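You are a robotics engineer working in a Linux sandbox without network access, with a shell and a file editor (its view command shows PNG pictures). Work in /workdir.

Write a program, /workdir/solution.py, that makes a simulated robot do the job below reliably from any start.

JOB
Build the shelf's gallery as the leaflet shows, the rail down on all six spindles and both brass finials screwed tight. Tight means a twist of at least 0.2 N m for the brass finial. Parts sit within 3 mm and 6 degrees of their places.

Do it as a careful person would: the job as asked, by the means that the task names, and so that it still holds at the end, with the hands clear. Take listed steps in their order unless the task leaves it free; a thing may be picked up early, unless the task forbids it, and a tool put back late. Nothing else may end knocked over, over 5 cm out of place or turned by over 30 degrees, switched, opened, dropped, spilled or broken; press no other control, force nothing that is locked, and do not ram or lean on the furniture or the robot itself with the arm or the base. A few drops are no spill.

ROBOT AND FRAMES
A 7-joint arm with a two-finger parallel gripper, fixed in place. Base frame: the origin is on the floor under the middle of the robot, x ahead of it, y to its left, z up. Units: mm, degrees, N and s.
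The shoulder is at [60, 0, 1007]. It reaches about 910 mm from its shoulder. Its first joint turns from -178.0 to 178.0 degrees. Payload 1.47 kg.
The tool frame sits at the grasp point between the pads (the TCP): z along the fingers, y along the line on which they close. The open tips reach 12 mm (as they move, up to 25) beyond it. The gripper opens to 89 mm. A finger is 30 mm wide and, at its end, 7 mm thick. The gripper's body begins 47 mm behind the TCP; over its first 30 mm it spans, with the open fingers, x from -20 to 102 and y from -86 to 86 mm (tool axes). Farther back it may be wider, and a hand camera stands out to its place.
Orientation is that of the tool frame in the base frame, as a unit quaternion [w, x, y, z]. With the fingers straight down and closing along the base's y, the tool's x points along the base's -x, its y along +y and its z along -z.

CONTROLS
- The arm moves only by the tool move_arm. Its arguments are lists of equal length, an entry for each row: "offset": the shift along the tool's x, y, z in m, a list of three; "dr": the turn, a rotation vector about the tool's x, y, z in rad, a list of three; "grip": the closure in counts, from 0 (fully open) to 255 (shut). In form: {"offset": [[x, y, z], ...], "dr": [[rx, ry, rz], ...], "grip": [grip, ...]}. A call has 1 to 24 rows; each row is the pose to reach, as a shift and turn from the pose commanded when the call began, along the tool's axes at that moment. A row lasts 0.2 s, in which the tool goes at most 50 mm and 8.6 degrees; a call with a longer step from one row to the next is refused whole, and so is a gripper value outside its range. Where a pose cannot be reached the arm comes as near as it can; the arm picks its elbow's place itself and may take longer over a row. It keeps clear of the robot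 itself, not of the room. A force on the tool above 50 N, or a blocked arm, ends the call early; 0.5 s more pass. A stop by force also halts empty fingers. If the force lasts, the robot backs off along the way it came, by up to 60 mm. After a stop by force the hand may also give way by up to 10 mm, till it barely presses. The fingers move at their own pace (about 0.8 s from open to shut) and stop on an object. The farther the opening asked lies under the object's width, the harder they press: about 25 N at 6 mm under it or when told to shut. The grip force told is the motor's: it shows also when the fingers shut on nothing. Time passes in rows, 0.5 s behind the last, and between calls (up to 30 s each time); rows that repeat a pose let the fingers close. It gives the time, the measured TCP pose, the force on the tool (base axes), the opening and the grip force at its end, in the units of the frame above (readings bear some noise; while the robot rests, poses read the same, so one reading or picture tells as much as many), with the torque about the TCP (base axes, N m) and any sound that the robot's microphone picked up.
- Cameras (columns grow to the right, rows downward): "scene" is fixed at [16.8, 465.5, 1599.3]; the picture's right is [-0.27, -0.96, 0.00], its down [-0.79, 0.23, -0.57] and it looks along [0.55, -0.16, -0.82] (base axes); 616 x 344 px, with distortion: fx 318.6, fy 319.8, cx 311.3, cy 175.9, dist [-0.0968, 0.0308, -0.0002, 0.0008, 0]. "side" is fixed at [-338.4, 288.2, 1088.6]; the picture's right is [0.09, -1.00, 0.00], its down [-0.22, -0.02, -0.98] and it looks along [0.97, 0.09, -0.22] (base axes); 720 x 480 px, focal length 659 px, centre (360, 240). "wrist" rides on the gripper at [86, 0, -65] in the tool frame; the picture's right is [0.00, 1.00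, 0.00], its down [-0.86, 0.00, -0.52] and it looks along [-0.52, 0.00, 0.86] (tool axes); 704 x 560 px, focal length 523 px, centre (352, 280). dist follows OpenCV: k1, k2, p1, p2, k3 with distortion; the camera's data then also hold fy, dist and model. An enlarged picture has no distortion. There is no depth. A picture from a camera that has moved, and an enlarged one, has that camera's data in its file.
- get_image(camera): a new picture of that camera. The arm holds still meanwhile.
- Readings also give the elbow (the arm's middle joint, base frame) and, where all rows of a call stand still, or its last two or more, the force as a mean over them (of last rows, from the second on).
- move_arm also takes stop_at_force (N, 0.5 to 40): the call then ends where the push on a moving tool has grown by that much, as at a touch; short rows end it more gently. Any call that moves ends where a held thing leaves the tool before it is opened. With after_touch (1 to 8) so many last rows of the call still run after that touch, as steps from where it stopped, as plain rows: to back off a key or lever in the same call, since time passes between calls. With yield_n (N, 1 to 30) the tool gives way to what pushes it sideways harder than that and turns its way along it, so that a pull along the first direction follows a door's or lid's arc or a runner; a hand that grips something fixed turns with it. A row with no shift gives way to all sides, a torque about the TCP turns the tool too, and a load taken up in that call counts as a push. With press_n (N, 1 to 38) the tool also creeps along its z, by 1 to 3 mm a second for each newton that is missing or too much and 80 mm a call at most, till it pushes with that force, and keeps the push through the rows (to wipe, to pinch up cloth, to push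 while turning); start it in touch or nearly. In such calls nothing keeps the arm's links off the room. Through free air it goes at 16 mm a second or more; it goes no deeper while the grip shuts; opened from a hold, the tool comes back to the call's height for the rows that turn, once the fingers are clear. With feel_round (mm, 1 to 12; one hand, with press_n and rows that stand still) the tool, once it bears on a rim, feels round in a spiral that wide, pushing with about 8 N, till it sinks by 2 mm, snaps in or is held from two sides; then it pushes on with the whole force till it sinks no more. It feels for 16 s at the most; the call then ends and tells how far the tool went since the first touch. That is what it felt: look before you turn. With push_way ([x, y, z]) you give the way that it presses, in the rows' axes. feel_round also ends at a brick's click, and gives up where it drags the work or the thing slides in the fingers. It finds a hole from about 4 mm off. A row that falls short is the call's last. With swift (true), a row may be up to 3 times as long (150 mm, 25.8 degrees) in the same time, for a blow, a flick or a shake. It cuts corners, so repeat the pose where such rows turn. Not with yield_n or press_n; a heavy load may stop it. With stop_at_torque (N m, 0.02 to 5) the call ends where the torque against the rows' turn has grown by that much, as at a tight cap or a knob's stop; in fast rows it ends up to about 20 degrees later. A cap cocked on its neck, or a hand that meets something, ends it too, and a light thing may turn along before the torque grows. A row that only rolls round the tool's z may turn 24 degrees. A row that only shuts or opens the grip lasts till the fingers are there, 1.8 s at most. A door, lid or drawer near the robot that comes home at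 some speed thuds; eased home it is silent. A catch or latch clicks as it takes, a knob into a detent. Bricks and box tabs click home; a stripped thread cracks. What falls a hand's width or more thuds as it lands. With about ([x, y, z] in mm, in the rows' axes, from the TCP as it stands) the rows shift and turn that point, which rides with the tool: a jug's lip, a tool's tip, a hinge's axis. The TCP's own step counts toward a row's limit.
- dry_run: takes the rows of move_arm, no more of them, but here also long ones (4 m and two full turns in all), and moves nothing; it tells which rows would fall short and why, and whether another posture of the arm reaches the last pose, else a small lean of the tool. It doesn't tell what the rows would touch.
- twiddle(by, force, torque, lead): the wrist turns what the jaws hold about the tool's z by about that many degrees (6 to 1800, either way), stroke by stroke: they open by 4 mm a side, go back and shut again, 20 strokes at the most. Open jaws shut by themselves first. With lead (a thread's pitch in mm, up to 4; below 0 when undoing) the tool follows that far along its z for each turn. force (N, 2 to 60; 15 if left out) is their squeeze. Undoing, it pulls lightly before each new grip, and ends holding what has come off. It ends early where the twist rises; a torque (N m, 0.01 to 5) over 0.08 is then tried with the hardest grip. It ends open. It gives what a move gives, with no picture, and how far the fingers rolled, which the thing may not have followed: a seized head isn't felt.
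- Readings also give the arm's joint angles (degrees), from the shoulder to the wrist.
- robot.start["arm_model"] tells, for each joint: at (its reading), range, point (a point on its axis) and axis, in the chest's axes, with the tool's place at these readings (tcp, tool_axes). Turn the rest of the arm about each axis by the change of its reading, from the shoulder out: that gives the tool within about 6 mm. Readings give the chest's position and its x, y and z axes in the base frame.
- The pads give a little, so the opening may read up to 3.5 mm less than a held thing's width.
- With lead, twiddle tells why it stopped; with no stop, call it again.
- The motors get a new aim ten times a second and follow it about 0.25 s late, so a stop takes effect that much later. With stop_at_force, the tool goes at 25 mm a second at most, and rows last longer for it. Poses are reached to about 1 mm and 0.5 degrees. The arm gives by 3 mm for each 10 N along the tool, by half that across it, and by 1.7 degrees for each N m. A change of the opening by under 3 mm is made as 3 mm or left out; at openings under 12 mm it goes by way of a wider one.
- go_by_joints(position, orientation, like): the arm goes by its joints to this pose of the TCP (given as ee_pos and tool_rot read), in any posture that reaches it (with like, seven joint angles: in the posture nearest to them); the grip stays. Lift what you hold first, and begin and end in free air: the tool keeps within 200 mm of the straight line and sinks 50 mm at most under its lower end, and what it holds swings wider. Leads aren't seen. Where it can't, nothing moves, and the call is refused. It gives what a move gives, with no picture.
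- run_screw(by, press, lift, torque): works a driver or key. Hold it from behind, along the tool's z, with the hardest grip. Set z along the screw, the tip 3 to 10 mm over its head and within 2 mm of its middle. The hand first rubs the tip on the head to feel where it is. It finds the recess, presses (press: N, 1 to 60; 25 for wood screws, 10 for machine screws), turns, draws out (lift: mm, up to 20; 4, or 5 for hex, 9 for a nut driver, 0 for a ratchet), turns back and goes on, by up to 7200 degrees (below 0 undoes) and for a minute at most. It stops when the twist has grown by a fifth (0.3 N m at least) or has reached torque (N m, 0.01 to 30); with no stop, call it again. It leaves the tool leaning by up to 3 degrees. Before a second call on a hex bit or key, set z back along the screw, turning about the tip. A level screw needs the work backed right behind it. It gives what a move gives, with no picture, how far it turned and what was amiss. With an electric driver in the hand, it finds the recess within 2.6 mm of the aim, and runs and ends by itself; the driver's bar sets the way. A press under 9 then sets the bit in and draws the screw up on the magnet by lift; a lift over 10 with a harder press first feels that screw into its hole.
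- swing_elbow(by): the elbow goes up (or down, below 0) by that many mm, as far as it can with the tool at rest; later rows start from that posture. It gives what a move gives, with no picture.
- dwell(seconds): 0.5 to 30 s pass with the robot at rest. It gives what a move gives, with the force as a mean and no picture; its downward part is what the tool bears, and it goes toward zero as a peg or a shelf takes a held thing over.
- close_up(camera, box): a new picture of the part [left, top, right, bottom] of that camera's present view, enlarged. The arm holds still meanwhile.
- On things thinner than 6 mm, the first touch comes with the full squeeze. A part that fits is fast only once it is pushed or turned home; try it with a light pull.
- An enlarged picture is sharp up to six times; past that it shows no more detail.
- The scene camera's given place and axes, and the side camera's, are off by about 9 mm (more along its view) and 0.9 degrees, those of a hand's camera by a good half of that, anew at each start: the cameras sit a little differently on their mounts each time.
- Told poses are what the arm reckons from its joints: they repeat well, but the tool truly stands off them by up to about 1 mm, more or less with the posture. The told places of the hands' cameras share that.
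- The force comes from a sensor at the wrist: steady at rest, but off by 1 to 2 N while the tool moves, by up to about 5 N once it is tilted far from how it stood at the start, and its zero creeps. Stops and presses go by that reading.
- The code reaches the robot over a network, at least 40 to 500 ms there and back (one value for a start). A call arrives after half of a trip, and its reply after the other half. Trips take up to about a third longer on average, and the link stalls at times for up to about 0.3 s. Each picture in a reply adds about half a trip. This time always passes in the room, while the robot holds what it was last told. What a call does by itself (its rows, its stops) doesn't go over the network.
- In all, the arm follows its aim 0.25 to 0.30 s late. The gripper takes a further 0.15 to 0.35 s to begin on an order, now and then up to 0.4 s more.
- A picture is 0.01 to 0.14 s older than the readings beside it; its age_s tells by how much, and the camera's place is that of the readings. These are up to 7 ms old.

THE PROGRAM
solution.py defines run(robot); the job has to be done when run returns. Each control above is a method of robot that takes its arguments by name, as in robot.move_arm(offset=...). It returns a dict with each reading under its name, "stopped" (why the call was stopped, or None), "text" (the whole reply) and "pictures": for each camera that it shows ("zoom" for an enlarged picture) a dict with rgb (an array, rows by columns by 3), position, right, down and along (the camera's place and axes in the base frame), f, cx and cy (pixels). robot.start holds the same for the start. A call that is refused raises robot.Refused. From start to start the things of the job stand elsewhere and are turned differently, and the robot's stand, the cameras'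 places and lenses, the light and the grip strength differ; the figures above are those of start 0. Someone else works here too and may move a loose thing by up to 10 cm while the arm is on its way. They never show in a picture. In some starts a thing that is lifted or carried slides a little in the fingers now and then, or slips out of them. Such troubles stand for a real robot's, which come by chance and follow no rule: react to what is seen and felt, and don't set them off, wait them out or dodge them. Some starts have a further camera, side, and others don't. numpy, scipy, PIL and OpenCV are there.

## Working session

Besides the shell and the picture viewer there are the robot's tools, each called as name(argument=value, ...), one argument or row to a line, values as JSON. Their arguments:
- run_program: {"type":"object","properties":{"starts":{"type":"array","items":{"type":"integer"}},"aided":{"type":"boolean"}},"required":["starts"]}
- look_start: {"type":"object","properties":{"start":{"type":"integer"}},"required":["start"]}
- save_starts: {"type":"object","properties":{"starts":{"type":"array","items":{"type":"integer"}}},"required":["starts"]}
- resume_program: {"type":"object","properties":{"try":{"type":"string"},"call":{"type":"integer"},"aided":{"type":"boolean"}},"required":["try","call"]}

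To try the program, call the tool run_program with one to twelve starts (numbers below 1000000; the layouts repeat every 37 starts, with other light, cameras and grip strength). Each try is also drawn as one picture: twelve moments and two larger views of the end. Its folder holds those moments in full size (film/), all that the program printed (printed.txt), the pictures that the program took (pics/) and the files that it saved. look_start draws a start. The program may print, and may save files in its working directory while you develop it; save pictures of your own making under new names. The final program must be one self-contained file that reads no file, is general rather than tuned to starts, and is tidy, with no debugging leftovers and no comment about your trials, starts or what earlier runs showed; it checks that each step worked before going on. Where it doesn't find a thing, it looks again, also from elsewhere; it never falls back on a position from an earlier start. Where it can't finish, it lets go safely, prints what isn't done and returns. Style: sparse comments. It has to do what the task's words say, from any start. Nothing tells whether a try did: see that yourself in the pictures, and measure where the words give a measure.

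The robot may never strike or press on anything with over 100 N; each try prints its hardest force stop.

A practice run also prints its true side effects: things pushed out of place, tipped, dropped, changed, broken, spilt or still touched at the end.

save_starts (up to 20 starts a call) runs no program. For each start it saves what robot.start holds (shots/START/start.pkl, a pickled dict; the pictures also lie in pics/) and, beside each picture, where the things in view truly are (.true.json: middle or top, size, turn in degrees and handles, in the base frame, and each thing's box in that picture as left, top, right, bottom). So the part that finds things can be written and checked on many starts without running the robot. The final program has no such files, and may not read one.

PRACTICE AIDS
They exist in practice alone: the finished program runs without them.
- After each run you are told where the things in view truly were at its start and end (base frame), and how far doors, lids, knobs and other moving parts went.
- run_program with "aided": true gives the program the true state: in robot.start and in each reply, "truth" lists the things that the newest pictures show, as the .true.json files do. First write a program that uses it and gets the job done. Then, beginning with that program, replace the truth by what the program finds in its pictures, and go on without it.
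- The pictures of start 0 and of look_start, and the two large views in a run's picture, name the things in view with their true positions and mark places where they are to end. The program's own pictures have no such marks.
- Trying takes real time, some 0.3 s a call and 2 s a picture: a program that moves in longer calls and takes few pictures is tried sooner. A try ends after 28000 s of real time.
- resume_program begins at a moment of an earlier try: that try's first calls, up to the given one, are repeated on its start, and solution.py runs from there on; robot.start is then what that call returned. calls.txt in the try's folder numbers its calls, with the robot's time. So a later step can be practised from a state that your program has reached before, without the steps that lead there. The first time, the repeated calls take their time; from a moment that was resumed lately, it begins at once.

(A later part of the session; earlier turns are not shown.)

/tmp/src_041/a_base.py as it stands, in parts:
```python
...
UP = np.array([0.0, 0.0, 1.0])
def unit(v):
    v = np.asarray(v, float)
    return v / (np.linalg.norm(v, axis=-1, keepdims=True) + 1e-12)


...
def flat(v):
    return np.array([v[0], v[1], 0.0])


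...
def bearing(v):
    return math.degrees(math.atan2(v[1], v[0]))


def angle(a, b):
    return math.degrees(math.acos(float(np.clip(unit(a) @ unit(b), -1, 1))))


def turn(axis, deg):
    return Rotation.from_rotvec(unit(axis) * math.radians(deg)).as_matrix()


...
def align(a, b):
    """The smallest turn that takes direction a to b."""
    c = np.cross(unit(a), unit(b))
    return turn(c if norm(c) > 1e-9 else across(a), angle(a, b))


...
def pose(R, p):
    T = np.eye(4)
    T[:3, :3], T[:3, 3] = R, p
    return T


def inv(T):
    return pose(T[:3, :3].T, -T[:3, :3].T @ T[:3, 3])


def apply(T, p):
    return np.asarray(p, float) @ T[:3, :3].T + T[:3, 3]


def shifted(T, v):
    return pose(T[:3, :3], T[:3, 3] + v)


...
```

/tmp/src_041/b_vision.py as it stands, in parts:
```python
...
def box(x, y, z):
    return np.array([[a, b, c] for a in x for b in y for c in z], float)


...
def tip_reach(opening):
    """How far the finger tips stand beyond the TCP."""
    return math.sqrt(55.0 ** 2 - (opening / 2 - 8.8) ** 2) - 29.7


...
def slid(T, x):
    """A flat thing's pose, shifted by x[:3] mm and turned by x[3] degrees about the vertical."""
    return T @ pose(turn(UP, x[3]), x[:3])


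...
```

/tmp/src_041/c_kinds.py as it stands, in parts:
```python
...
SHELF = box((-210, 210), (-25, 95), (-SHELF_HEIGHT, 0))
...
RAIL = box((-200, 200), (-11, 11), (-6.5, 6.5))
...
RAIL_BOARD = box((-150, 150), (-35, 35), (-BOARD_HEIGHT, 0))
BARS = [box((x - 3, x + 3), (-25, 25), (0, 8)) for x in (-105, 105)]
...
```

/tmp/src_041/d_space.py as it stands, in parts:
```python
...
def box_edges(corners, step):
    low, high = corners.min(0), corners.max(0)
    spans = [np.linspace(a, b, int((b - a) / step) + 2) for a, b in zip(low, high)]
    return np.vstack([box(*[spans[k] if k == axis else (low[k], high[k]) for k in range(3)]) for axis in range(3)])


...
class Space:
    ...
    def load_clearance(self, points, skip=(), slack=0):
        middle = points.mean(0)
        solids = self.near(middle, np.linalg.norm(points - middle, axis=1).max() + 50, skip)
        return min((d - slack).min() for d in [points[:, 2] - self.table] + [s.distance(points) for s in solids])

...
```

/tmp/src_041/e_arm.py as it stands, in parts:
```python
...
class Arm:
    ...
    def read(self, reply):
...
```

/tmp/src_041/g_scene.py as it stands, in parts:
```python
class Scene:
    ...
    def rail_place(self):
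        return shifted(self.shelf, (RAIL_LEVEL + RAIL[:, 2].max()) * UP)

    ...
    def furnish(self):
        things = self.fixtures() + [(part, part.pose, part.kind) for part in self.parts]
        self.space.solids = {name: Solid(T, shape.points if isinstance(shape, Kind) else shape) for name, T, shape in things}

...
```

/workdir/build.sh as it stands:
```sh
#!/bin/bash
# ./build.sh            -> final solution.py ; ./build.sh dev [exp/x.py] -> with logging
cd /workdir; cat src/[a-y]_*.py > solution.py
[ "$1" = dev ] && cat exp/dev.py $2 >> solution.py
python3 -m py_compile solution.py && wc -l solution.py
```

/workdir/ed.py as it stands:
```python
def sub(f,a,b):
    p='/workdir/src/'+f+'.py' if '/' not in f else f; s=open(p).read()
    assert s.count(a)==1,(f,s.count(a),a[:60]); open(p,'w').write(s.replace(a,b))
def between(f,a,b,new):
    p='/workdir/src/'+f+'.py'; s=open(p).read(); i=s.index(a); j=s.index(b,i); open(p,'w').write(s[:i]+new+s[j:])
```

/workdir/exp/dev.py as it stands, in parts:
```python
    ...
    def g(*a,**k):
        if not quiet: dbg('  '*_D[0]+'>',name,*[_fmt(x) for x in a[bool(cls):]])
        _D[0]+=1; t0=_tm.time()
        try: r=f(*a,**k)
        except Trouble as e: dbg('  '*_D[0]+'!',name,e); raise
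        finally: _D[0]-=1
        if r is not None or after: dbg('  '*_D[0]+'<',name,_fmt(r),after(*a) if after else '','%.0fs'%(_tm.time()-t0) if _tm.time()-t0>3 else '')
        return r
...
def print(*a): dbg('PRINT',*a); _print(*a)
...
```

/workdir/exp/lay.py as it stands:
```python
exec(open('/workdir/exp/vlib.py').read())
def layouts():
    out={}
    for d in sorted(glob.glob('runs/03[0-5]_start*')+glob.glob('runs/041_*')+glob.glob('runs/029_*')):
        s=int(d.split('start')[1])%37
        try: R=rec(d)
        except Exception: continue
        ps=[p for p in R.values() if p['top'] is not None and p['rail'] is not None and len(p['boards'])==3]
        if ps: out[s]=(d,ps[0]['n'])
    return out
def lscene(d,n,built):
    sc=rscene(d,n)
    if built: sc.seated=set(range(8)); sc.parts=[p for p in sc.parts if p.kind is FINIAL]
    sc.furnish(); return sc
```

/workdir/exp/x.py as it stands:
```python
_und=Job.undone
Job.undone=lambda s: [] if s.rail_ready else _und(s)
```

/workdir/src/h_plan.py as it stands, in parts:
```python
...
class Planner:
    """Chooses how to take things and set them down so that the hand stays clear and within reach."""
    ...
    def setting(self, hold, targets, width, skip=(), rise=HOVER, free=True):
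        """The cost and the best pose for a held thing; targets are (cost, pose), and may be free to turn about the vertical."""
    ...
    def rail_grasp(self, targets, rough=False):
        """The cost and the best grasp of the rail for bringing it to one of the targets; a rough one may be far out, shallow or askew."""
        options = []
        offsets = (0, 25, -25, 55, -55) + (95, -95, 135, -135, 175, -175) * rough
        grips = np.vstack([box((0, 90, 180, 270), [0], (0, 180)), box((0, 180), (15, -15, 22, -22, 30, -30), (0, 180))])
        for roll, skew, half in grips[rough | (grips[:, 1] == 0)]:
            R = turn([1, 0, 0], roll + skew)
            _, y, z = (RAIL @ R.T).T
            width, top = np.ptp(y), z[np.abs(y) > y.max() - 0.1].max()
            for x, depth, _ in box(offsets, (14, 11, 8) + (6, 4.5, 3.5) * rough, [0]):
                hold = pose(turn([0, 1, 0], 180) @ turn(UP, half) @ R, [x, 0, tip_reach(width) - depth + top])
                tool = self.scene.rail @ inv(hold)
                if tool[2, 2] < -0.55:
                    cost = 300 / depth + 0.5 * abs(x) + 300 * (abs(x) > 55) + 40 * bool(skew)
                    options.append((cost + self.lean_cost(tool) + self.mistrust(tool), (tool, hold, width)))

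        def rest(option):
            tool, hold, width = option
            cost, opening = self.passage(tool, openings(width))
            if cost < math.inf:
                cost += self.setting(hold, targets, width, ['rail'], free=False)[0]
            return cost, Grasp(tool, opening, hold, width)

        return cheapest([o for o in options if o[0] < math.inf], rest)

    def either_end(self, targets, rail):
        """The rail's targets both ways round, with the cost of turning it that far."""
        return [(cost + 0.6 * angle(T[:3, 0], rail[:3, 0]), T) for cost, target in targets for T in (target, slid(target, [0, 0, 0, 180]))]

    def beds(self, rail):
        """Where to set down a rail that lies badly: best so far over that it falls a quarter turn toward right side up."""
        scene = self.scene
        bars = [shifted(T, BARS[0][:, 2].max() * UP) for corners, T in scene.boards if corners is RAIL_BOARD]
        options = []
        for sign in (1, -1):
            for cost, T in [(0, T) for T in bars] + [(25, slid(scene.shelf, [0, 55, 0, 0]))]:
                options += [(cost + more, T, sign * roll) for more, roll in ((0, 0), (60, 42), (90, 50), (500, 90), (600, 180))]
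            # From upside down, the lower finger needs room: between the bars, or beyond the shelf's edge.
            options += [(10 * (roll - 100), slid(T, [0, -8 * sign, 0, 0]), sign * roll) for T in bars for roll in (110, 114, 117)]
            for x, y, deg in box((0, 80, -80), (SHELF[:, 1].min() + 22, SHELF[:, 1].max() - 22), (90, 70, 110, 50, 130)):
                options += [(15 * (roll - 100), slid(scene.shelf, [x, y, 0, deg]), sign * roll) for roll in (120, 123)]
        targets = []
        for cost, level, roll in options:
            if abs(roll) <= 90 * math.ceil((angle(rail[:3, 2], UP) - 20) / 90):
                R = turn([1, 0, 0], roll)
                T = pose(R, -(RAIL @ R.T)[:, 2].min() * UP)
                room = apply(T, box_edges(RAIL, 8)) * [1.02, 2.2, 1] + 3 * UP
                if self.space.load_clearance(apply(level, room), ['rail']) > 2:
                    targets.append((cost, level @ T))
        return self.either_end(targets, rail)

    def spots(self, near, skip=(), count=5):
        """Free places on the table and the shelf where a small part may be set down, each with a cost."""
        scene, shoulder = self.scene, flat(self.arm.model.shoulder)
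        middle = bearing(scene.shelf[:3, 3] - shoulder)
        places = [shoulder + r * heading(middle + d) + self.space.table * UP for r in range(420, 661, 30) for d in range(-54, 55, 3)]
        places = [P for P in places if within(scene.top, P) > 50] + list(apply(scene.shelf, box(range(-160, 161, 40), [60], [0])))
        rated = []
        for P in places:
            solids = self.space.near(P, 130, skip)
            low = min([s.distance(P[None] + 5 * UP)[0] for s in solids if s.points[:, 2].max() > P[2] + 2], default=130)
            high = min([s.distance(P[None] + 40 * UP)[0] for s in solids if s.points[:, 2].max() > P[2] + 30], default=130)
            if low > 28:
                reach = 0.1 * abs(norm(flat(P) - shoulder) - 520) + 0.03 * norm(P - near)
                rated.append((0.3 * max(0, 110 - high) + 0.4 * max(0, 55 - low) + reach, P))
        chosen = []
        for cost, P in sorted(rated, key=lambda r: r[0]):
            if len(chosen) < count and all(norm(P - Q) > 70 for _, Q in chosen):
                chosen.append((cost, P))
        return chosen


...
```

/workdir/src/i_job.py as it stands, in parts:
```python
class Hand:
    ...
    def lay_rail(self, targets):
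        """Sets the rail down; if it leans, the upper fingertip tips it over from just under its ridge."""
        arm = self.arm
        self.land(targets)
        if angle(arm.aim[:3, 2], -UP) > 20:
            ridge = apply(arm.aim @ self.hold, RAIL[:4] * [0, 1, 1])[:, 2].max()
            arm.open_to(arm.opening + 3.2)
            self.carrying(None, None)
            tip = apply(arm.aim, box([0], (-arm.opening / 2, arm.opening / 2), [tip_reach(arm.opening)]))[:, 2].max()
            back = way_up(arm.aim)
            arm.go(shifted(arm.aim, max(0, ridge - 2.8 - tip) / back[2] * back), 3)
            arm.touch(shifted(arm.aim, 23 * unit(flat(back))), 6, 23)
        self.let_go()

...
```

run_program(
  starts=[36,29,73,66],
  aided=true,
)

```text
start 36: the program ran to its end; ended at 288 s after 139 calls; force stops 0; side effects: none; picture: runs/042_start36/film.png
truly, at the start (base frame, mm): pine shelf board middle [474.0, 403.0, 791.0], turned -45.0 degrees; white gallery spindle middle [162.0, 594.0, 787.0], turned -45.0 degrees; green gallery spindle middle [212.0, 545.0, 787.0], turned -45.0 degrees; white gallery spindle middle [205.0, 636.0, 787.0], turned -45.0 degrees; gallery post middle [268.0, 641.0, 777.0], turned 68.0 degrees; white gallery spindle middle [615.0, 142.0, 787.0], turned -45.0 degrees; green gallery spindle middle [665.0, 92.0, 787.0], turned -45.0 degrees; white gallery spindle middle [658.0, 184.0, 787.0], turned -45.0 degrees; gallery post middle [779.0, 132.0, 768.0], turned 88.0 degrees; gallery rail middle [369.0, 208.0, 746.0], turned 138.0 degrees; brass finial middle [156.0, 541.0, 761.0], turned 35.0 degrees; brass finial middle [775.0, 195.0, 761.0], turned -21.0 degrees; rail board middle [368.0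, 297.0, 748.0], turned -45.0 degrees; spindle board middle [226.0, 608.0, 749.0], turned -45.0 degrees
truly, at the end (base frame, mm): pine shelf board middle [474.0, 403.0, 791.0], turned -45.0 degrees; white gallery spindle middle [162.0, 594.0, 787.0], turned -45.0 degrees; green gallery spindle middle [212.0, 545.0, 787.0], turned -45.0 degrees; white gallery spindle middle [205.0, 636.0, 787.0], turned -45.0 degrees; gallery post middle [268.0, 641.0, 777.0], turned 68.0 degrees; white gallery spindle middle [615.0, 142.0, 787.0], turned -45.0 degrees; green gallery spindle middle [665.0, 92.0, 787.0], turned -45.0 degrees; white gallery spindle middle [658.0, 184.0, 787.0], turned -45.0 degrees; gallery post middle [779.0, 132.0, 768.0], turned 88.0 degrees; gallery rail middle [371.0, 301.0, 763.0], turned 135.0 degrees; brass finial middle [156.0, 541.0, 761.0], turned 35.0 degrees; brass finial middle [775.0, 195.0, 761.0], turned -21.0 degrees; rail board middle [368.0, 297.0, 748.0], turned -45.0 degrees; spindle board middle [226.0, 608.0, 749.0], turned -45.0 degrees
the gallery is built

start 29: the program ran to its end; ended at 367 s after 178 calls; force stops 0; side effects: none; picture: runs/042_start29/film.png
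truly, at the start (base frame, mm): pine shelf board middle [468.0, 321.0, 791.0], turned -43.0 degrees; white gallery spindle middle [225.0, 558.0, 787.0], turned -43.0 degrees; green gallery spindle middle [276.0, 510.0, 787.0], turned -43.0 degrees; white gallery spindle middle [266.0, 602.0, 787.0], turned -43.0 degrees; gallery post middle [228.0, 512.0, 777.0], turned 52.0 degrees; white gallery spindle middle [615.0, 71.0, 787.0], turned -45.0 degrees; green gallery spindle middle [665.0, 21.0, 787.0], turned -45.0 degrees; white gallery spindle middle [658.0, 113.0, 787.0], turned -45.0 degrees; gallery post middle [749.0, 193.0, 768.0], turned -134.0 degrees; gallery rail middle [378.0, 134.0, 746.0], turned -47.0 degrees; brass finial middle [222.0, 643.0, 752.0], turned 163.0 degrees; brass finial middle [638.0, -53.0, 752.0], turned -104.0 degrees; baluster board middle [679.0, 85.0, 749.0], turned -45.0 degrees; rail board middle [359.0, 234.0, 748.0], turned -47.0 degrees
truly, at the end (base frame, mm): pine shelf board middle [468.0, 321.0, 791.0], turned -43.0 degrees; white gallery spindle middle [225.0, 558.0, 787.0], turned -43.0 degrees; green gallery spindle middle [276.0, 510.0, 787.0], turned -43.0 degrees; white gallery spindle middle [266.0, 602.0, 787.0], turned -43.0 degrees; gallery post middle [228.0, 512.0, 777.0], turned 52.0 degrees; white gallery spindle middle [615.0, 71.0, 787.0], turned -45.0 degrees; green gallery spindle middle [665.0, 21.0, 787.0], turned -45.0 degrees; white gallery spindle middle [658.0, 113.0, 787.0], turned -45.0 degrees; gallery post middle [749.0, 193.0, 768.0], turned -134.0 degrees; gallery rail middle [361.0, 234.0, 763.0], turned -48.0 degrees; brass finial middle [222.0, 643.0, 752.0], turned 163.0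 degrees; brass finial middle [638.0, -53.0, 752.0], turned -104.0 degrees; rail board middle [356.0, 230.0, 748.0], turned -48.0 degrees; spindle board middle [288.0, 574.0, 749.0], turned -43.0 degrees
looking again: it slipped out of the fingers
the gallery is built

start 73: the program ran to its end; ended at 296 s after 141 calls; force stops 0; side effects: none; picture: runs/042_start73/film.png
truly, at the start (base frame, mm): pine shelf board middle [474.0, 403.0, 791.0], turned -45.0 degrees; white gallery spindle middle [162.0, 594.0, 787.0], turned -45.0 degrees; green gallery spindle middle [212.0, 545.0, 787.0], turned -45.0 degrees; white gallery spindle middle [205.0, 636.0, 787.0], turned -45.0 degrees; gallery post middle [268.0, 641.0, 777.0], turned 68.0 degrees; white gallery spindle middle [615.0, 142.0, 787.0], turned -45.0 degrees; green gallery spindle middle [665.0, 92.0, 787.0], turned -45.0 degrees; white gallery spindle middle [658.0, 184.0, 787.0], turned -45.0 degrees; gallery post middle [779.0, 132.0, 768.0], turned 88.0 degrees; gallery rail middle [369.0, 208.0, 746.0], turned 138.0 degrees; brass finial middle [156.0, 541.0, 761.0], turned 35.0 degrees; brass finial middle [775.0, 195.0, 761.0], turned -21.0 degrees; rail board middle [368.0, 297.0, 748.0], turned -45.0 degrees
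truly, at the end (base frame, mm): pine shelf board middle [474.0, 403.0, 791.0], turned -45.0 degrees; white gallery spindle middle [162.0, 594.0, 787.0], turned -45.0 degrees; green gallery spindle middle [212.0, 545.0, 787.0], turned -45.0 degrees; white gallery spindle middle [205.0, 636.0, 787.0], turned -45.0 degrees; gallery post middle [268.0, 641.0, 777.0], turned 68.0 degrees; white gallery spindle middle [615.0, 142.0, 787.0], turned -45.0 degrees; green gallery spindle middle [665.0, 92.0, 787.0], turned -45.0 degrees; white gallery spindle middle [658.0, 184.0, 787.0], turned -45.0 degrees; gallery post middle [779.0, 132.0, 768.0], turned 88.0 degrees; gallery rail middle [372.0, 303.0, 763.0], turned -45.0 degrees; brass finial middle [156.0, 541.0, 761.0], turned 35.0 degrees; brass finial middle [775.0, 195.0, 761.0], turned -21.0 degrees; rail board middle [368.0, 297.0, 748.0], turned -45.0 degrees; spindle board middle [226.0, 608.0, 749.0], turned -45.0 degrees
the gallery is built

start 66: the program ran to its end; ended at 337 s after 142 calls; force stops 0; side effects: none; picture: runs/042_start66/film.png
truly, at the start (base frame, mm): pine shelf board middle [468.0, 321.0, 791.0], turned -43.0 degrees; white gallery spindle middle [225.0, 558.0, 787.0], turned -43.0 degrees; green gallery spindle middle [276.0, 510.0, 787.0], turned -43.0 degrees; white gallery spindle middle [266.0, 602.0, 787.0], turned -43.0 degrees; gallery post middle [228.0, 512.0, 777.0], turned 52.0 degrees; white gallery spindle middle [615.0, 71.0, 787.0], turned -45.0 degrees; green gallery spindle middle [665.0, 21.0, 787.0], turned -45.0 degrees; white gallery spindle middle [658.0, 113.0, 787.0], turned -45.0 degrees; gallery post middle [749.0,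 193.0, 768.0], turned -134.0 degrees; gallery rail middle [378.0, 134.0, 746.0], turned -47.0 degrees; brass finial middle [222.0, 643.0, 752.0], turned 163.0 degrees; brass finial middle [638.0, -53.0, 752.0], turned -104.0 degrees; baluster board middle [679.0, 85.0, 749.0], turned -45.0 degrees; rail board middle [359.0, 234.0, 748.0], turned -47.0 degrees
truly, at the end (base frame, mm): pine shelf board middle [468.0, 321.0, 791.0], turned -43.0 degrees; white gallery spindle middle [225.0, 558.0, 787.0], turned -43.0 degrees; green gallery spindle middle [276.0, 510.0, 787.0], turned -43.0 degrees; white gallery spindle middle [266.0, 602.0, 787.0], turned -43.0 degrees; gallery post middle [228.0, 512.0, 777.0], turned 52.0 degrees; white gallery spindle middle [615.0, 71.0, 787.0], turned -45.0 degrees; green gallery spindle middle [665.0, 21.0, 787.0], turned -45.0 degrees; white gallery spindle middle [658.0, 113.0, 787.0], turned -45.0 degrees; gallery post middle [749.0, 193.0, 768.0], turned -134.0 degrees; gallery rail middle [361.0, 235.0, 763.0], turned -48.0 degrees; brass finial middle [222.0, 643.0, 752.0], turned 163.0 degrees; brass finial middle [638.0, -53.0, 752.0], turned -104.0 degrees; rail board middle [358.0, 231.0, 748.0], turned -48.0 degrees; spindle board middle [288.0, 574.0, 749.0], turned -43.0 degrees
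the gallery is built
```

```bash
cd /workdir && for s in 36 29 66; do echo == $s; cut -c1-190 runs/042_start$s/log.txt | sed -n '5,200p' | grep -v -E "fit_rail|track_shelf|standing|audit|take_stock"; done | head -n 130
```

```text
== 36
  < inspect_rail None T[369.9 206.8 746.5] z[ 0.  0. -1.] 23s
  < rail_grasp (inf None)  
  < rail_grasp (440.98 G(psi-180 lean15 x0 z25 open33.615015764668925 w25))  10s
  #44 move_arm 2  p [417.   52.2 890.1] F [0.5 0.3 0. ] w 34.0 
  hover fit share 0.96 d [ 0.   -0.15  0.22] r [-0.25  0.01  0.01] [47]
  #48 move_arm 1  p [356.  191.  824.1] F [0.2 0.4 0.3] w 34.0 
  #49 move_arm 17 {'stop_at_force': 4.0} p [366.4 200.9 770.3] F [0.  0.4 0. ] w 34.0 
  #50 move_arm 2  p [366.4 200.9 770.4] F [-0.2  0.   0.4] w 23.2 
  #51 move_arm 8  p [365.6 201.7 825.8] F [-0.1  0.3 -0.4] w 23.2 
  > lay_rail list172
      route [53, 85, 84, 45] turn 87
      < measure_hold False rail hold [-1.44  0.66 25.42] pitch -0.4 
      #56 move_arm 1  p [376.1 303.6 814.6] F [-0.1  0.5 -0.2] w 23.2 
      #57 move_arm 14 {'stop_at_force': 2.5} p [376.6 304.  786. ] F [-0.7  0.7  0.2] w 23.2 stopped in row 11: TOUCH
    < land -0.39  8s
    #58 move_arm 2  p [376.5 304.  785.9] F [-0.2  0.2  0.2] w 26.0 
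    #59 move_arm 1  p [376.6 304.1 786. ] F [-0.3  0.2  0.2] w 26.0 
    #60 move_arm 16 {'stop_at_force': 6} p [393.1 320.1 786.4] F [-0.3  0.2 -0.1] w 26.0 
    #61 move_arm 2  p [393.1 320.1 786.4] F [-0.4  0.1  0. ] w 32.0 
    #62 move_arm 4  p [422.4 349.6 823.3] F [-0.3  0.6  0. ] w 32.0 
  > survey
> handle_rail
  < inspect_rail None T[364.7 293.2 768. ] z[-0.7  -0.71 -0.01] 21s
  < rail_grasp (inf None)  
  < rail_grasp (150.64 G(psi-180 lean0 x0 z22 open27.000000000103682 w13))  
  #92 move_arm 2  p [208.6 327.2 912.2] F [0.2 0.2 0.2] w 27.1 
  hover fit share 1.00 d [-0.   -0.69 -0.2 ] r [ 0.04  0.01 -0.07] [95]
  #96 move_arm 1  p [364.9 292.7 845.5] F [-0.1  0.3  0.1] w 27.1 
  #97 move_arm 16 {'stop_at_force': 4.0} p [364.7 292.9 791.2] F [0.1 0.2 0.1] w 27.1 
  #98 move_arm 2  p [364.8 292.8 791.3] F [-0.1 -0.2  0.4] w 13.1 
  #99 move_arm 8  p [364.4 292.5 846. ] F [ 0.1  0.2 -0.4] w 12.9 
  > lay_rail list32
      route [72, 72, 54, 47] turn 62
      < measure_hold False rail hold [-0.36  0.08 23.  ] pitch -0.2 
      #103 move_arm 1  p [379.6 307.8 812.9] F [-0.4  0.3 -0.7] w 12.9 
      #104 move_arm 14 {'stop_at_force': 2.5} p [379.8 308.  784.7] F [-0.6  0.3  0.9] w 12.9 stopped in row 11: TOUCH
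    < land -0.17  7s
    #105 move_arm 2  p [379.8 308.  784.6] F [-0.3  0.5  0.3] w 16.1 
    #106 move_arm 3  p [383.8 311.6 789.9] F [-0.7  0.2 -0.2] w 16.1 
    #107 move_arm 16 {'stop_at_force': 6} p [399.8 327.9 790. ] F [-0.4  0.2 -0.2] w 16.1 
    #108 move_arm 2  p [399.7 327.9 789.9] F [-0.6  0.  -0.3] w 20.0 
    #109 move_arm 4  p [429.  357.3 826.4] F [-0.4  0.2  0. ] w 20.0 
  > survey
> handle_rail
  < inspect_rail None T[371.7 300.3 763.3] z[-0.01 -0.01  1.  ] 21s
  < rail_grasp (35.95 G(psi0 lean1 x0 z18 open36.0 w22))  
> put_away
PRINT the gallery is built
END calls 139 pics 53 real 289 cpu 95
== 29
  < inspect_rail None T[378.8 133.4 745.5] z[-0. -0. -1.] 23s
  < rail_grasp (inf None)  
  < rail_grasp (535.20 G(psi-180 lean0 x55 z27 open36.00000000004084 w22))  10s
  #42 move_arm 2  p [438.8   1.1 901.1] F [ 0.5  0.3 -0.1] w 35.6 
  hover fit share 0.99 d [ 0.   -0.02 -0.02] r [-0.02  0.1   0.04] [45]
  #46 move_arm 1  p [416.8  93.2 827.9] F [-0.1  0.2 -0.2] w 35.6 
  #47 move_arm 17 {'stop_at_force': 4.0} p [416.9  93.6 773.3] F [-0.2  0.2  1.6] w 35.6 
  #48 move_arm 2  p [416.7  93.6 773.9] F [1.2 0.  3.1] w 22.0 
  #49 move_arm 8  p [416.2  93.1 828.4] F [0.2 0.4 0.1] w 0.0 stopped in row 8: the held thing left the tool; the commanded pose is now the measured one
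  ! handle_rail it slipped out of the fingers
PRINT looking again: it slipped out of the fingers
> put_away
  #50 move_arm 2  p [416.2  93.2 828.3] F [0.  0.3 0.1] w 28.8 
  #51 move_arm 13 {'stop_at_force': 8} p [415.9  93.3 883.6] F [-0.2 -0.2 -0.2] w 28.8 
> survey
> handle_rail
  < inspect_rail None T[382.1 130.6 745.7] z[-0.01 -0.01 -1.  ] 22s
  < rail_grasp (inf None)  
  < rail_grasp (533.31 G(psi-180 lean0 x55 z27 open36.00000000004084 w22))  8s
  #80 move_arm 2  p [247.5 214.8 898.2] F [0.2 0.2 0. ] w 36.0 
  hover fit share 1.00 d [ 0.   -0.08 -0.13] r [-0.03  0.05  0.08] [83]
  #84 move_arm 1  p [420.   90.9 828.2] F [-0.1  0.2 -0.3] w 36.0 
  #85 move_arm 16 {'stop_at_force': 4.0} p [419.3  89.9 773.4] F [ 0.   0.5 -0.1] w 36.0 
  #86 move_arm 2  p [420.   90.3 774.2] F [-0.1 -0.7  2.7] w 22.0 
  #87 move_arm 8  p [419.5  89.8 828. ] F [ 0.1  0.3 -0.8] w 22.0 
  > lay_rail list192
      route [54, 85, 84, 40] turn 57
      < measure_hold True rail hold [55.45  0.23 27.91] pitch 6.5 
      #93 move_arm 1  p [418.3 237.2 811.6] F [-0.2  1.7 -1.9] w 22.0 
      #94 move_arm 14 {'stop_at_force': 2.5} p [418.3 238.  785.6] F [-0.4  1.8 -0.8] w 22.0 stopped in row 9: TOUCH
    < land 2.05  8s
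    #95 move_arm 2  p [418.3 238.  785.6] F [-0.5  1.9 -0.9] w 25.2 
    #96 move_arm 1  p [419.9 236.2 786.5] F [-0.3  1.9 -1. ] w 25.2 
    #97 move_arm 16 {'stop_at_force': 6} p [437.4 220.8 787.1] F [-0.7  1.9 -1.2] w 25.2 
    #98 move_arm 2  p [437.4 220.8 787.1] F [-0.5  1.7 -1.2] w 29.2 
    #99 move_arm 4  p [474.1 189.  814.2] F [-0.3  2.  -1.1] w 29.2 
  > survey
> handle_rail
  < inspect_rail None T[450.1 289.1 771.9] z[-0.74  0.68 -0.  ] 20s
  < rail_grasp (inf None)  
  < rail_grasp (205.99 G(psi146 lean0 x0 z22 open27.000000000103682 w13))  
  #130 move_arm 2  p [468.7 434.7 911.6] F [ 0.6 -0.2 -0.5] w 26.0 
  hover fit share 1.00 d [ 0.   -0.55 -0.18] r [ 0.03 -0.01 -0.03] [133]
  #134 move_arm 1  p [450.3 289.4 848.6] F [0.3 0.2 0.1] w 26.0 
  #135 move_arm 16 {'stop_at_force': 4.0} p [450.8 288.8 794.4] F [ 0.2  0.4 -0.1] w 26.0 
  #136 move_arm 2  p [450.7 288.8 794.3] F [0.4 0.3 0. ] w 12.8 
  #137 move_arm 8  p [450.3 289.1 850. ] F [ 0.1  0.3 -0.9] w 12.8 
  > lay_rail list32
      route [77, 199, 199, 45] turn 81
      < measure_hold False rail hold [-0.13  0.26 21.5 ] pitch -0.1 
      #142 move_arm 1  p [365.5 238.9 811.1] F [-0.9 -0.8 -0.5] w 12.8 
      #143 move_arm 14 {'stop_at_force': 2.5} p [365.9 238.5 785.5] F [-0.7  0.   0.1] w 12.8 stopped in row 9: TOUCH
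    < land 1.96  9s
    #144 move_arm 2  p [365.9 238.5 785.4] F [-0.9 -0.3 -0.1] w 16.0 
    #145 move_arm 4  p [370.8 243.5 793.3] F [-1.1 -0.5  0.1] w 16.0 
    #146 move_arm 16 {'stop_at_force': 6} p [387.8 258.2 793.1] F [-1.  -0.9 -0.2] w 16.0 
    #147 move_arm 2  p [387.7 258.2 793. ] F [-0.9 -0.7 -0.2] w 20.0 
    #148 move_arm 4  p [413.9 282.6 834.9] F [-1.  -0.6 -0.2] w 20.0 
  > survey
> handle_rail
  < inspect_rail None T[361.6 234.1 762.3] z[-0.01 -0.01  1.  ] 21s
  < rail_grasp (39.94 G(psi0 lean1 x0 z18 open36.0 w22))  
> put_away
PRINT the gallery is built
END calls 178 pics 67 real 361 cpu 130
== 66
  < inspect_rail None T[377.9 134.1 746.5] z[-0. -0. -1.] 25s
  < rail_grasp (inf None)  
  < rail_grasp (528.41 G(psi-180 lean0 x55 z26 open36.00000000004084 w22))  6s
  #42 move_arm 2  p [445.2  -0.7 903.1] F [ 0.  -0.1  0.3] w 35.7 
  hover fit share 0.98 d [ 0.    0.24 -0.22] r [0.03 0.04 0.01] [45]
  #46 move_arm 1  p [415.8  94.2 827.2] F [0.  0.  0.3] w 35.7 
  #47 move_arm 16 {'stop_at_force': 4.0} p [415.4  94.2 773.6] F [-0.8 -0.3  2.7] w 35.3 
  #48 move_arm 2  p [416.1  94.4 773.9] F [0.  0.5 3.8] w 22.0 
  #49 move_arm 8  p [415.2  94.1 827.2] F [-0.2 -0.3 -0.5] w 22.0 
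  > lay_rail list190
      route [53, 85, 84, 40] turn 58
      < measure_hold False rail hold [55.04  0.24 27.07] pitch 1.3 
      #54 move_arm 1  p [421.2 237.2 816. ] F [ 0.5  0.4 -0.2] w 22.0 
```

```bash
cd /workdir && PYTHONPATH=. python3 - <<'E'
from ed import *
sub('i_job',"shifted(arm.aim, 23 * unit(flat(back))), 6, 23)","shifted(arm.aim, 11 * unit(flat(back))), 6, 11)")
sub('h_plan',"(15, -15, 22, -22, 30, -30)","(12, -12, 17, -17, 23, -23, 30, -30)")
sub('h_plan',"cost = 300 / depth + 0.5 * abs(x) + 300 * (abs(x) > 55) + 40 * bool(skew)","cost = (300 + 7 * abs(x)) / depth + 200 * (abs(x) > 55) + 40 * bool(skew)")
between('h_plan','    def beds(self','    def spots(','''    def beds(self, rail):
        """Where to set down a rail that lies badly: best so far over that it falls a quarter turn toward right side up."""
        scene = self.scene
        bars = [(abs(x) / 2, slid(T, [x, 0, BARS[0][:, 2].max(), 0])) for corners, T in scene.boards if corners is RAIL_BOARD for x in (0, 60, -60)]
        options = []
        for sign in (1, -1):
            for cost, T in bars + [(25, slid(scene.shelf, [0, 55, 0, 0]))]:
                options += [(cost + more, T, sign * roll) for more, roll in ((0, 0), (60, 42), (90, 50), (500, 90), (600, 180))]
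            # From upside down, the lower finger needs room: between the bars, or beyond the shelf's edge.
            options += [(cost + 10 * (roll - 100), slid(T, [0, -8 * sign, 0, 0]), sign * roll) for cost, T in bars for roll in (110, 114, 117)]
            for x, y, deg in box((0, 80, -80), (SHELF[:, 1].min() + 22, SHELF[:, 1].max() - 22), (90, 70, 110, 50, 130)):
                options += [(15 * (roll - 100), slid(scene.shelf, [x, y, 0, deg]), sign * roll) for roll in (120, 123)]
        targets = []
        for cost, level, roll in options:
            if abs(roll) <= 90 * math.ceil((angle(rail[:3, 2], UP) - 20) / 90):
                R = turn([1, 0, 0], roll)
                T = pose(R, -(RAIL @ R.T)[:, 2].min() * UP)
                room = apply(T, box_edges(RAIL, 8)) * [1.02, 2.2, 1] + 3 * UP
                if self.space.load_clearance(apply(level, room), ['rail']) > 2:
                    targets.append((cost, level @ T))
        return self.either_end(targets, rail)

''')
E
cat > /tmp/flip.py <<'E'
exec(open('/workdir/exp/lay.py').read())
from multiprocessing import Pool
def desc(sc,pl):
    out=''
    for _ in range(4):
        sc.furnish()
        if pl.rail_grasp(pl.either_end([(0,sc.rail_place())],sc.rail))[1]: return out+' OK'
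        t=time.time(); beds=pl.beds(sc.rail); c,g=pl.rail_grasp(beds,rough=True)
        if g is None: return out+' none'
        _,T=pl.setting(g.hold,beds,g.width,['rail'],free=False); tool=T@inv(g.hold); a=angle(T[:3,2],UP)
        out+=' [c%.0f l%.0f x%.0f d%.0f>r%.0f l%.0f z%.0f t%.0f %.0fs]'%(c,angle(g.tool[:3,2],-UP),g.hold[0,3],tip_reach(g.width)-g.hold[2,3],a,angle(tool[:3,2],-UP),T[2,3]-sc.space.table,angle(T[:3,0],sc.rail[:3,0]),time.time()-t)
        low=apply(T,RAIL)[:,2].min(); n=T[:3,2]
        n=-UP if a>130 else unit(flat(n)) if a>59 else UP
        R=align(T[:3,2],n)@T[:3,:3] if 1<angle(T[:3,2],n) else T[:3,:3]
        sc.rail=pose(R,[*T[:2,3],low-(RAIL@R.T)[:,2].min()])
    return out
def one(a):
    s,(d,n)=a; out='%2d'%s
    sc=lscene(d,n,True); pl=Planner(sc)
    B=[T for c,T in sc.boards if c is RAIL_BOARD][0]
    sc.rail=shifted(B,14.5*UP)@pose(turn([1,0,0],180),[0,0,0]); out+=desc(sc,pl)
    if s in (29,36,12):
        sc=lscene(d,n,False); pl=Planner(sc); sc.rail=pose(turn(UP,bearing(sc.rail[:3,0]))@turn([1,0,0],180),[*sc.rail[:2,3],sc.space.table+6.5]); out+='\n   start'+desc(sc,pl)
    return out
L=layouts()
for r in Pool(2).imap(one,[(s,L[s]) for s in (map(int,sys.argv[1:]) if sys.argv[1:] else sorted(L))]): print(r,flush=True)
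E
timeout 570 python3 /tmp/flip.py 29 36 12 2 3 9 13 27 17 5 6 19 32
```

```text
29 [c615 l17 x-175 d11>r110 l53 z28 t0 34s] [c299 l0 x0 d-8>r50 l40 z35 t4 4s] OK
   start [c597 l0 x55 d-2>r120 l60 z35 t85 8s] [c208 l0 x0 d3>r50 l40 z28 t86 1s] OK
36 [c380 l23 x0 d4>r117 l40 z35 t0 23s] [c432 l0 x0 d-8>r50 l40 z35 t180 6s] OK
   start [c406 l12 x0 d0>r117 l51 z35 t3 5s] [c163 l0 x-25 d3>r42 l48 z34 t0 1s] OK
12 [c384 l23 x0 d4>r117 l40 z28 t0 17s] [c183 l0 x0 d3>r50 l40 z28 t0 2s] OK
   start [c439 l12 x0 d-1>r114 l54 z28 t4 4s] [c166 l0 x0 d3>r42 l48 z28 t0 1s] OK
 2 [c527 l17 x-25 d5>r117 l46 z29 t0 32s] [c324 l0 x25 d3>r50 l40 z29 t0 5s] OK
 3 [c527 l23 x-25 d4>r117 l40 z29 t180 32s] [c228 l0 x0 d-3>r50 l40 z35 t5 3s] OK
 9 [c558 l12 x-55 d7>r120 l48 z35 t51 31s] [c237 l0 x0 d-3>r50 l40 z35 t50 2s] OK
13 [c540 l23 x0 d4>r117 l40 z30 t0 30s] [c307 l0 x0 d-8>r50 l40 z35 t1 4s] OK
27 [c478 l0 x-55 d7>r120 l60 z35 t88 26s] [c358 l0 x0 d-8>r50 l40 z35 t90 5s] OK
17 [c325 l23 x0 d3>r110 l47 z30 t0 13s] [c162 l0 x0 d3>r50 l40 z30 t0 1s] OK
 5 [c478 l23 x-55 d4>r117 l40 z31 t0 25s] [c262 l0 x-55 d-0>r50 l40 z31 t0 2s] OK
 6 [c395 l23 x0 d4>r114 l43 z31 t0 19s] [c208 l0 x0 d-5>r50 l40 z31 t0 1s] OK
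19 [c477 l23 x55 d4>r117 l40 z29 t0 25s] [c243 l0 x-55 d-0>r50 l40 z29 t0 3s] OK
32 [c469 l23 x0 d4>r117 l40 z29 t180 26s] [c214 l0 x0 d3>r50 l40 z29 t0 2s] OK
```

```bash
cd /workdir && PYTHONPATH=. python3 - <<'E'
from ed import *
sub('h_plan',"""        options = []
        for sign in (1, -1):
            for cost, T in bars""","""        options, as_it_lies = [], 400 if rail[2, 3] < self.space.table + 20 else 900
        for sign in (1, -1):
            for cost, T in bars""")
sub('h_plan',"(500, 90), (600, 180))]","(as_it_lies, 90), (as_it_lies, 180))]")
E
timeout 570 python3 /tmp/flip.py 29 36; cat resume.py; grep -n -E "handle_rail|PRINT" runs/041_start54/log.txt | head -20
```

```text
29 [c615 l17 x-175 d11>r110 l53 z28 t0 36s] [c299 l0 x0 d-8>r50 l40 z35 t4 4s] OK
   start [c538 l0 x0 d-2>r180 l0 z22 t0 6s] [c405 l23 x0 d3>r114 l43 z28 t0 30s] [c159 l0 x0 d3>r50 l40 z28 t0 1s] OK
36 [c380 l23 x0 d4>r117 l40 z35 t0 23s] [c432 l0 x0 d-8>r50 l40 z35 t180 6s] OK
   start [c406 l12 x0 d0>r117 l51 z35 t3 3s] [c163 l0 x-25 d3>r42 l48 z34 t0 1s] OK
# python3 resume.py RUN LOOK_N exp/x.py : dev build whose main() starts from the scene recorded at that look
import sys,pickle,base64,subprocess,re
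d,n,x=sys.argv[1],int(sys.argv[2]),sys.argv[3]
p={p['n']:p for p in pickle.load(open(f'runs/{d}/pics.pkl','rb'))}[n]; p.pop('truth')
st=pickle.load(open('shots/0/start.pkl','rb')); p['model']={k:st[k] for k in ('arm_model','chest position')}
open('/tmp/res.py','w').write(f'''
import base64 as _b
_P=_pk.loads(_b.b64decode({base64.b64encode(pickle.dumps(p))!r})); _N[0]={sys.argv[4] if len(sys.argv)>4 else n}
_oldinit=Job.__init__
def _init(self,robot):
    robot.start=dict(_P['model'],**robot.start); _oldinit(self,robot); p=_P; sc=self.scene; K={{k.name:k for k in (WHITE,GREEN,POST,FINIAL)}}
    self.arm.lens.mount,self.arm.lens.pine,self.space.table=p['mount'],p['pine'],p['table']
    sc.shelf,sc.seated,sc.rail,sc.railed,sc.capped,sc.leaflet,sc.top=(p[k] for k in 'shelf seated rail railed capped leaflet top'.split())
    sc.parts=[Part(K[k],T) for k,T in p['parts']]; sc.boards=[(RAIL_BOARD if r else SPINDLE_BOARD,T) for r,T in p['boards']]; sc.furnish()
    self.rail_ready=p.get('ready',True); self.tight=p.get('tight',set())
    if p['hold'] is not None:
        self.hand.carrying(K.get(p['kind']),p['hold']); self.hand.width=p.get('width') or 2*self.hand.kind.radius; self.arm.counts=255
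Job.__init__=_init
'''+open(x).read())
subprocess.run(['./build.sh','dev','/tmp/res.py'])
9:> handle_rail
165:> handle_rail
183:  ! handle_rail the arm was stopped: the held thing left the tool; the commanded pose is now the measured one
184:PRINT looking again: the arm was stopped: the held thing left the tool; the commanded pose is now the measured one
198:> handle_rail
217:  ! handle_rail the arm was stopped: the held thing left the tool; the commanded pose is now the measured one
218:PRINT looking again: the arm was stopped: the held thing left the tool; the commanded pose is now the measured one
227:> handle_rail
252:> handle_rail
265:  ! handle_rail the fingers did not close on it
266:PRINT looking again: the fingers did not close on it
274:> handle_rail
286:  ! handle_rail the fingers did not close on it
287:PRINT looking again: the fingers did not close on it
300:> handle_rail
312:  ! handle_rail the fingers did not close on it
313:PRINT looking again: the fingers did not close on it
321:> handle_rail
334:  ! handle_rail the fingers did not close on it
335:PRINT looking again: the fingers did not close on it
```

```bash
cd /workdir && sed -n 165,228p runs/041_start54/log.txt | cut -c1-170; echo > exp/x.py; python3 resume.py 041_start54 377 exp/x.py 387
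```

```text
> handle_rail
  < track_shelf True share 0.74 d [ 5.04 -0.04 -0.1 ] r [ 0.    0.   -0.07] [239, 241, 243] 
  < audit None seated [0, 1, 2, 3, 4, 5, 6, 7] railed False capped set() 
    < fit_rail (T[389.2 320.3 762.9] z[-0.01 -0.    1.  ] 0.90)  26s
  < inspect_rail None T[389.2 320.3 762.9] z[-0.01 -0.    1.  ] 39s
  < rail_grasp (38.21 G(psi0 lean1 x0 z18 open36.0 w22))  
  #256 move_arm 2  p [221.8 371.2 910.9] F [ 0.   0.2 -0.3] w 35.7 
  hover fit share 1.00 d [ 0.   -0.29  0.12] r [-0.    0.01 -0.01] [259]
  #260 move_arm 1  p [389.  320.1 836. ] F [-0.1  0.   0.2] w 35.7 
  #261 move_arm 16 {'stop_at_force': 4.0} p [389.4 320.6 780.6] F [-0.2  0.1  0.1] w 35.7 
  #262 move_arm 2  p [389.3 320.6 780.6] F [-0.3 -0.5  1.1] w 22.1 
  #263 move_arm 8  p [389.3 320.7 836.1] F [ 0.   0.3 -0.6] w 22.1 
  > mount_rail
      route [70, 70, 129, 115, 115] turn 49
      #264 go_by_joints   p [471.  403.  896.6] F [0.  0.  0.1] w 0.0 the held thing left the tool; the commanded pose is now the measured one
      #265 dwell  {'seconds': 0.5} p [470.8 402.8 896.4] F [-0.1 -0.2 -0.2] w 0.0 
      ! line_up the arm was stopped: the held thing left the tool; the commanded pose is now the measured one
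    ! mount_rail the arm was stopped: the held thing left the tool; the commanded pose is now the measured one
  ! handle_rail the arm was stopped: the held thing left the tool; the commanded pose is now the measured one
PRINT looking again: the arm was stopped: the held thing left the tool; the commanded pose is now the measured one
> put_away
  #266 move_arm 2  p [470.8 402.8 896.4] F [-0.1 -0.2  0.1] w 28.9 
  #267 move_arm 13 {'stop_at_force': 8} p [466.3 399.3 951.6] F [-0.2  0.1  0.1] w 28.9 
> survey
  < track_shelf True share 0.48 d [ 1.14 -0.24  0.77] r [0. 0. 0.] [269, 271, 273] 
  < audit None seated [0, 1, 2, 3, 4, 5, 6, 7] railed False capped set() 3s
    < fit_rail (T[444.3 377.7 747.4] z[0.02 0.02 1.  ] 0.86)  5s
  < take_stock None table 739.8 rail T[444.3 377.7 747.4] z[0.02 0.02 1.  ] boards 3 leaflet True parts post@[982.7  78.7 770.8]/109 white spindle@[ 795.1 -124.4  784.5]/
> survey
  < track_shelf True share 0.66 d [ 5.14  0.19 -0.03] r [0.   0.   0.03] [287, 289, 291] 
  < audit None seated [0, 1, 2, 3, 4, 5, 6, 7] railed False capped set() 4s
    < fit_rail (T[444.3 377.7 747.2] z[-0.04 -0.03 -1.  ] 0.85)  6s
  < take_stock None table 739.8 rail T[444.3 377.7 747.2] z[-0.04 -0.03 -1.  ] boards 3 leaflet True parts post@[982.7  78.7 770.8]/109 finial@[834.5 169.4 760.9]/91 fini
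> handle_rail
  < track_shelf True share 0.73 d [ 4.63 -0.03 -0.45] r [0.   0.   0.02] [309, 311, 313] 
  < audit None seated [0, 1, 2, 3, 4, 5, 6, 7] railed False capped set() 
    < fit_rail (T[444.3 377.8 746.1] z[-0.01 -0.01 -1.  ] 0.89)  12s
  < inspect_rail None T[444.3 377.8 746.1] z[-0.01 -0.01 -1.  ] 23s
  < rail_grasp (inf None)  
  < rail_grasp (650.39 G(psi-180 lean1 x0 z21 open36.00000000004084 w22))  8s
  #326 move_arm 2  p [273.  422.  894.8] F [-0.1  0.1  0.2] w 36.0 
  hover fit share 1.00 d [ 0.    0.17 -0.51] r [-0.03 -0.03  0.06] [329]
  #330 move_arm 1  p [444.9 378.5 821.9] F [-0.1  0.   0.1] w 36.0 
  #331 move_arm 16 {'stop_at_force': 4.0} p [444.7 378.  766.9] F [-0.2  0.1  0.2] w 36.0 
  #332 move_arm 2  p [444.8 378.  767.2] F [-0.2  0.   0.4] w 22.1 
  #333 move_arm 8  p [444.7 378.3 822. ] F [-0.2  0.  -0.6] w 22.1 
  > lay_rail list32
      route [55, 55, 54, 46] turn 20
      #335 go_by_joints   p [389.4 320.3 813.5] F [-0.4 -0.1  0.3] w 0.0 the held thing left the tool; the commanded pose is now the measured one
      #336 dwell  {'seconds': 0.5} p [389.4 320.3 813.6] F [-0.3 -0.2  0.4] w 0.0 
      ! land the arm was stopped: the held thing left the tool; the commanded pose is now the measured one
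    ! lay_rail the arm was stopped: the held thing left the tool; the commanded pose is now the measured one
  ! handle_rail the arm was stopped: the held thing left the tool; the commanded pose is now the measured one
PRINT looking again: the arm was stopped: the held thing left the tool; the commanded pose is now the measured one
> put_away
  #337 move_arm 2  p [389.4 320.3 813.6] F [-0.3 -0.1  0.4] w 28.9 
  #338 move_arm 13 {'stop_at_force': 8} p [389.7 319.9 868.6] F [-0.3  0.1 -0.1] w 28.9 
> survey
  < track_shelf True share 0.47 d [ 0.77 -0.08  0.59] r [ 0.    0.   -0.03] [341, 343, 345] 
  < audit None seated [0, 1, 2, 3, 4, 5, 6, 7] railed False capped set() 
    < fit_rail (T[389.4 319.6 763.6] z[0. 0. 1.] 0.99)  5s
  < take_stock None table 739.8 rail T[389.4 319.6 763.6] z[0. 0. 1.] boards 3 leaflet True parts post@[982.7  78.7 770.8]/109 finial@[834.5 169.4 760.9]/91 finial@[227.9
> handle_rail
  < track_shelf True share 0.77 d [ 4.8   0.04 -0.12] r [0.   0.   0.01] [357, 359, 361] 
2246 solution.py
```

resume_program(
  try="041_start54",
  call=387,
  aided=true,
)

```text
start 54: the program ran to its end; ended at 1094 s after 100 calls; force stops 0; side effects: none; picture: runs/043_start54/film.png
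truly, at the start (base frame, mm): pine shelf board middle [537.0, 465.0, 791.0], turned -53.0 degrees; white gallery spindle middle [174.0, 586.0, 787.0], turned -45.0 degrees; green gallery spindle middle [224.0, 537.0, 787.0], turned -45.0 degrees; white gallery spindle middle [216.0, 629.0, 787.0], turned -45.0 degrees; gallery post middle [194.0, 716.0, 768.0], turned 86.0 degrees; white gallery spindle middle [668.0, 188.0, 787.0], turned -64.0 degrees; green gallery spindle middle [698.0, 125.0, 787.0], turned -64.0 degrees; white gallery spindle middle [722.0, 214.0, 787.0], turned -64.0 degrees; gallery post middle [652.0, 119.0, 777.0], turned -141.0 degrees; gallery rail middle [390.0, 321.0, 763.0], turned -50.0 degrees; brass finial middle [233.0, 749.0, 752.0], turned -61.0 degrees; brass finial middle [836.0, 176.0, 761.0], turned -160.0 degrees; baluster board middle [733.0, 180.0, 749.0], turned -64.0 degrees
truly, at the end (base frame, mm): pine shelf board middle [537.0, 465.0, 791.0], turned -53.0 degrees; white gallery spindle middle [493.0, 464.0, 790.0], turned -67.0 degrees; green gallery spindle middle [462.0, 506.0, 790.0], turned -67.0 degrees; white gallery spindle middle [431.0, 547.0, 790.0], turned -53.0 degrees; gallery post middle [399.0, 589.0, 790.0], turned 64.0 degrees; white gallery spindle middle [588.0, 339.0, 790.0], turned -71.0 degrees; green gallery spindle middle [557.0, 382.0, 790.0], turned -41.0 degrees; white gallery spindle middle [525.0, 422.0, 790.0], turned -41.0 degrees; gallery post middle [619.0, 298.0, 790.0], turned -136.0 degrees; gallery rail middle [394.0, 324.0, 763.0], turned -50.0 degrees; brass finial middle [230.0, 746.0, 752.0], turned -111.0 degrees; brass finial middle [838.0, 172.0, 761.0], turned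 -77.0 degrees; rail board middle [390.0, 321.0, 748.0], turned -50.0 degrees; spindle board middle [237.0, 601.0, 749.0], turned -45.0 degrees; baluster board middle [733.0, 180.0, 749.0], turned -64.0 degrees; shelf leaflet middle [765.0, 603.0, 873.0], turned -34.0 degrees
looking again: the arm was stopped: fell short
looking again: the arm was stopped: fell short
looking again: the arm was stopped: fell short
looking again: the arm was stopped: fell short
looking again: the arm was stopped: fell short
looking again: the arm was stopped: fell short
looking again: the arm was stopped: fell short
could not draw back: the arm was stopped: fell short
not done: the rail is not down; finial 1 is not tight; finial 2 is not tight
```

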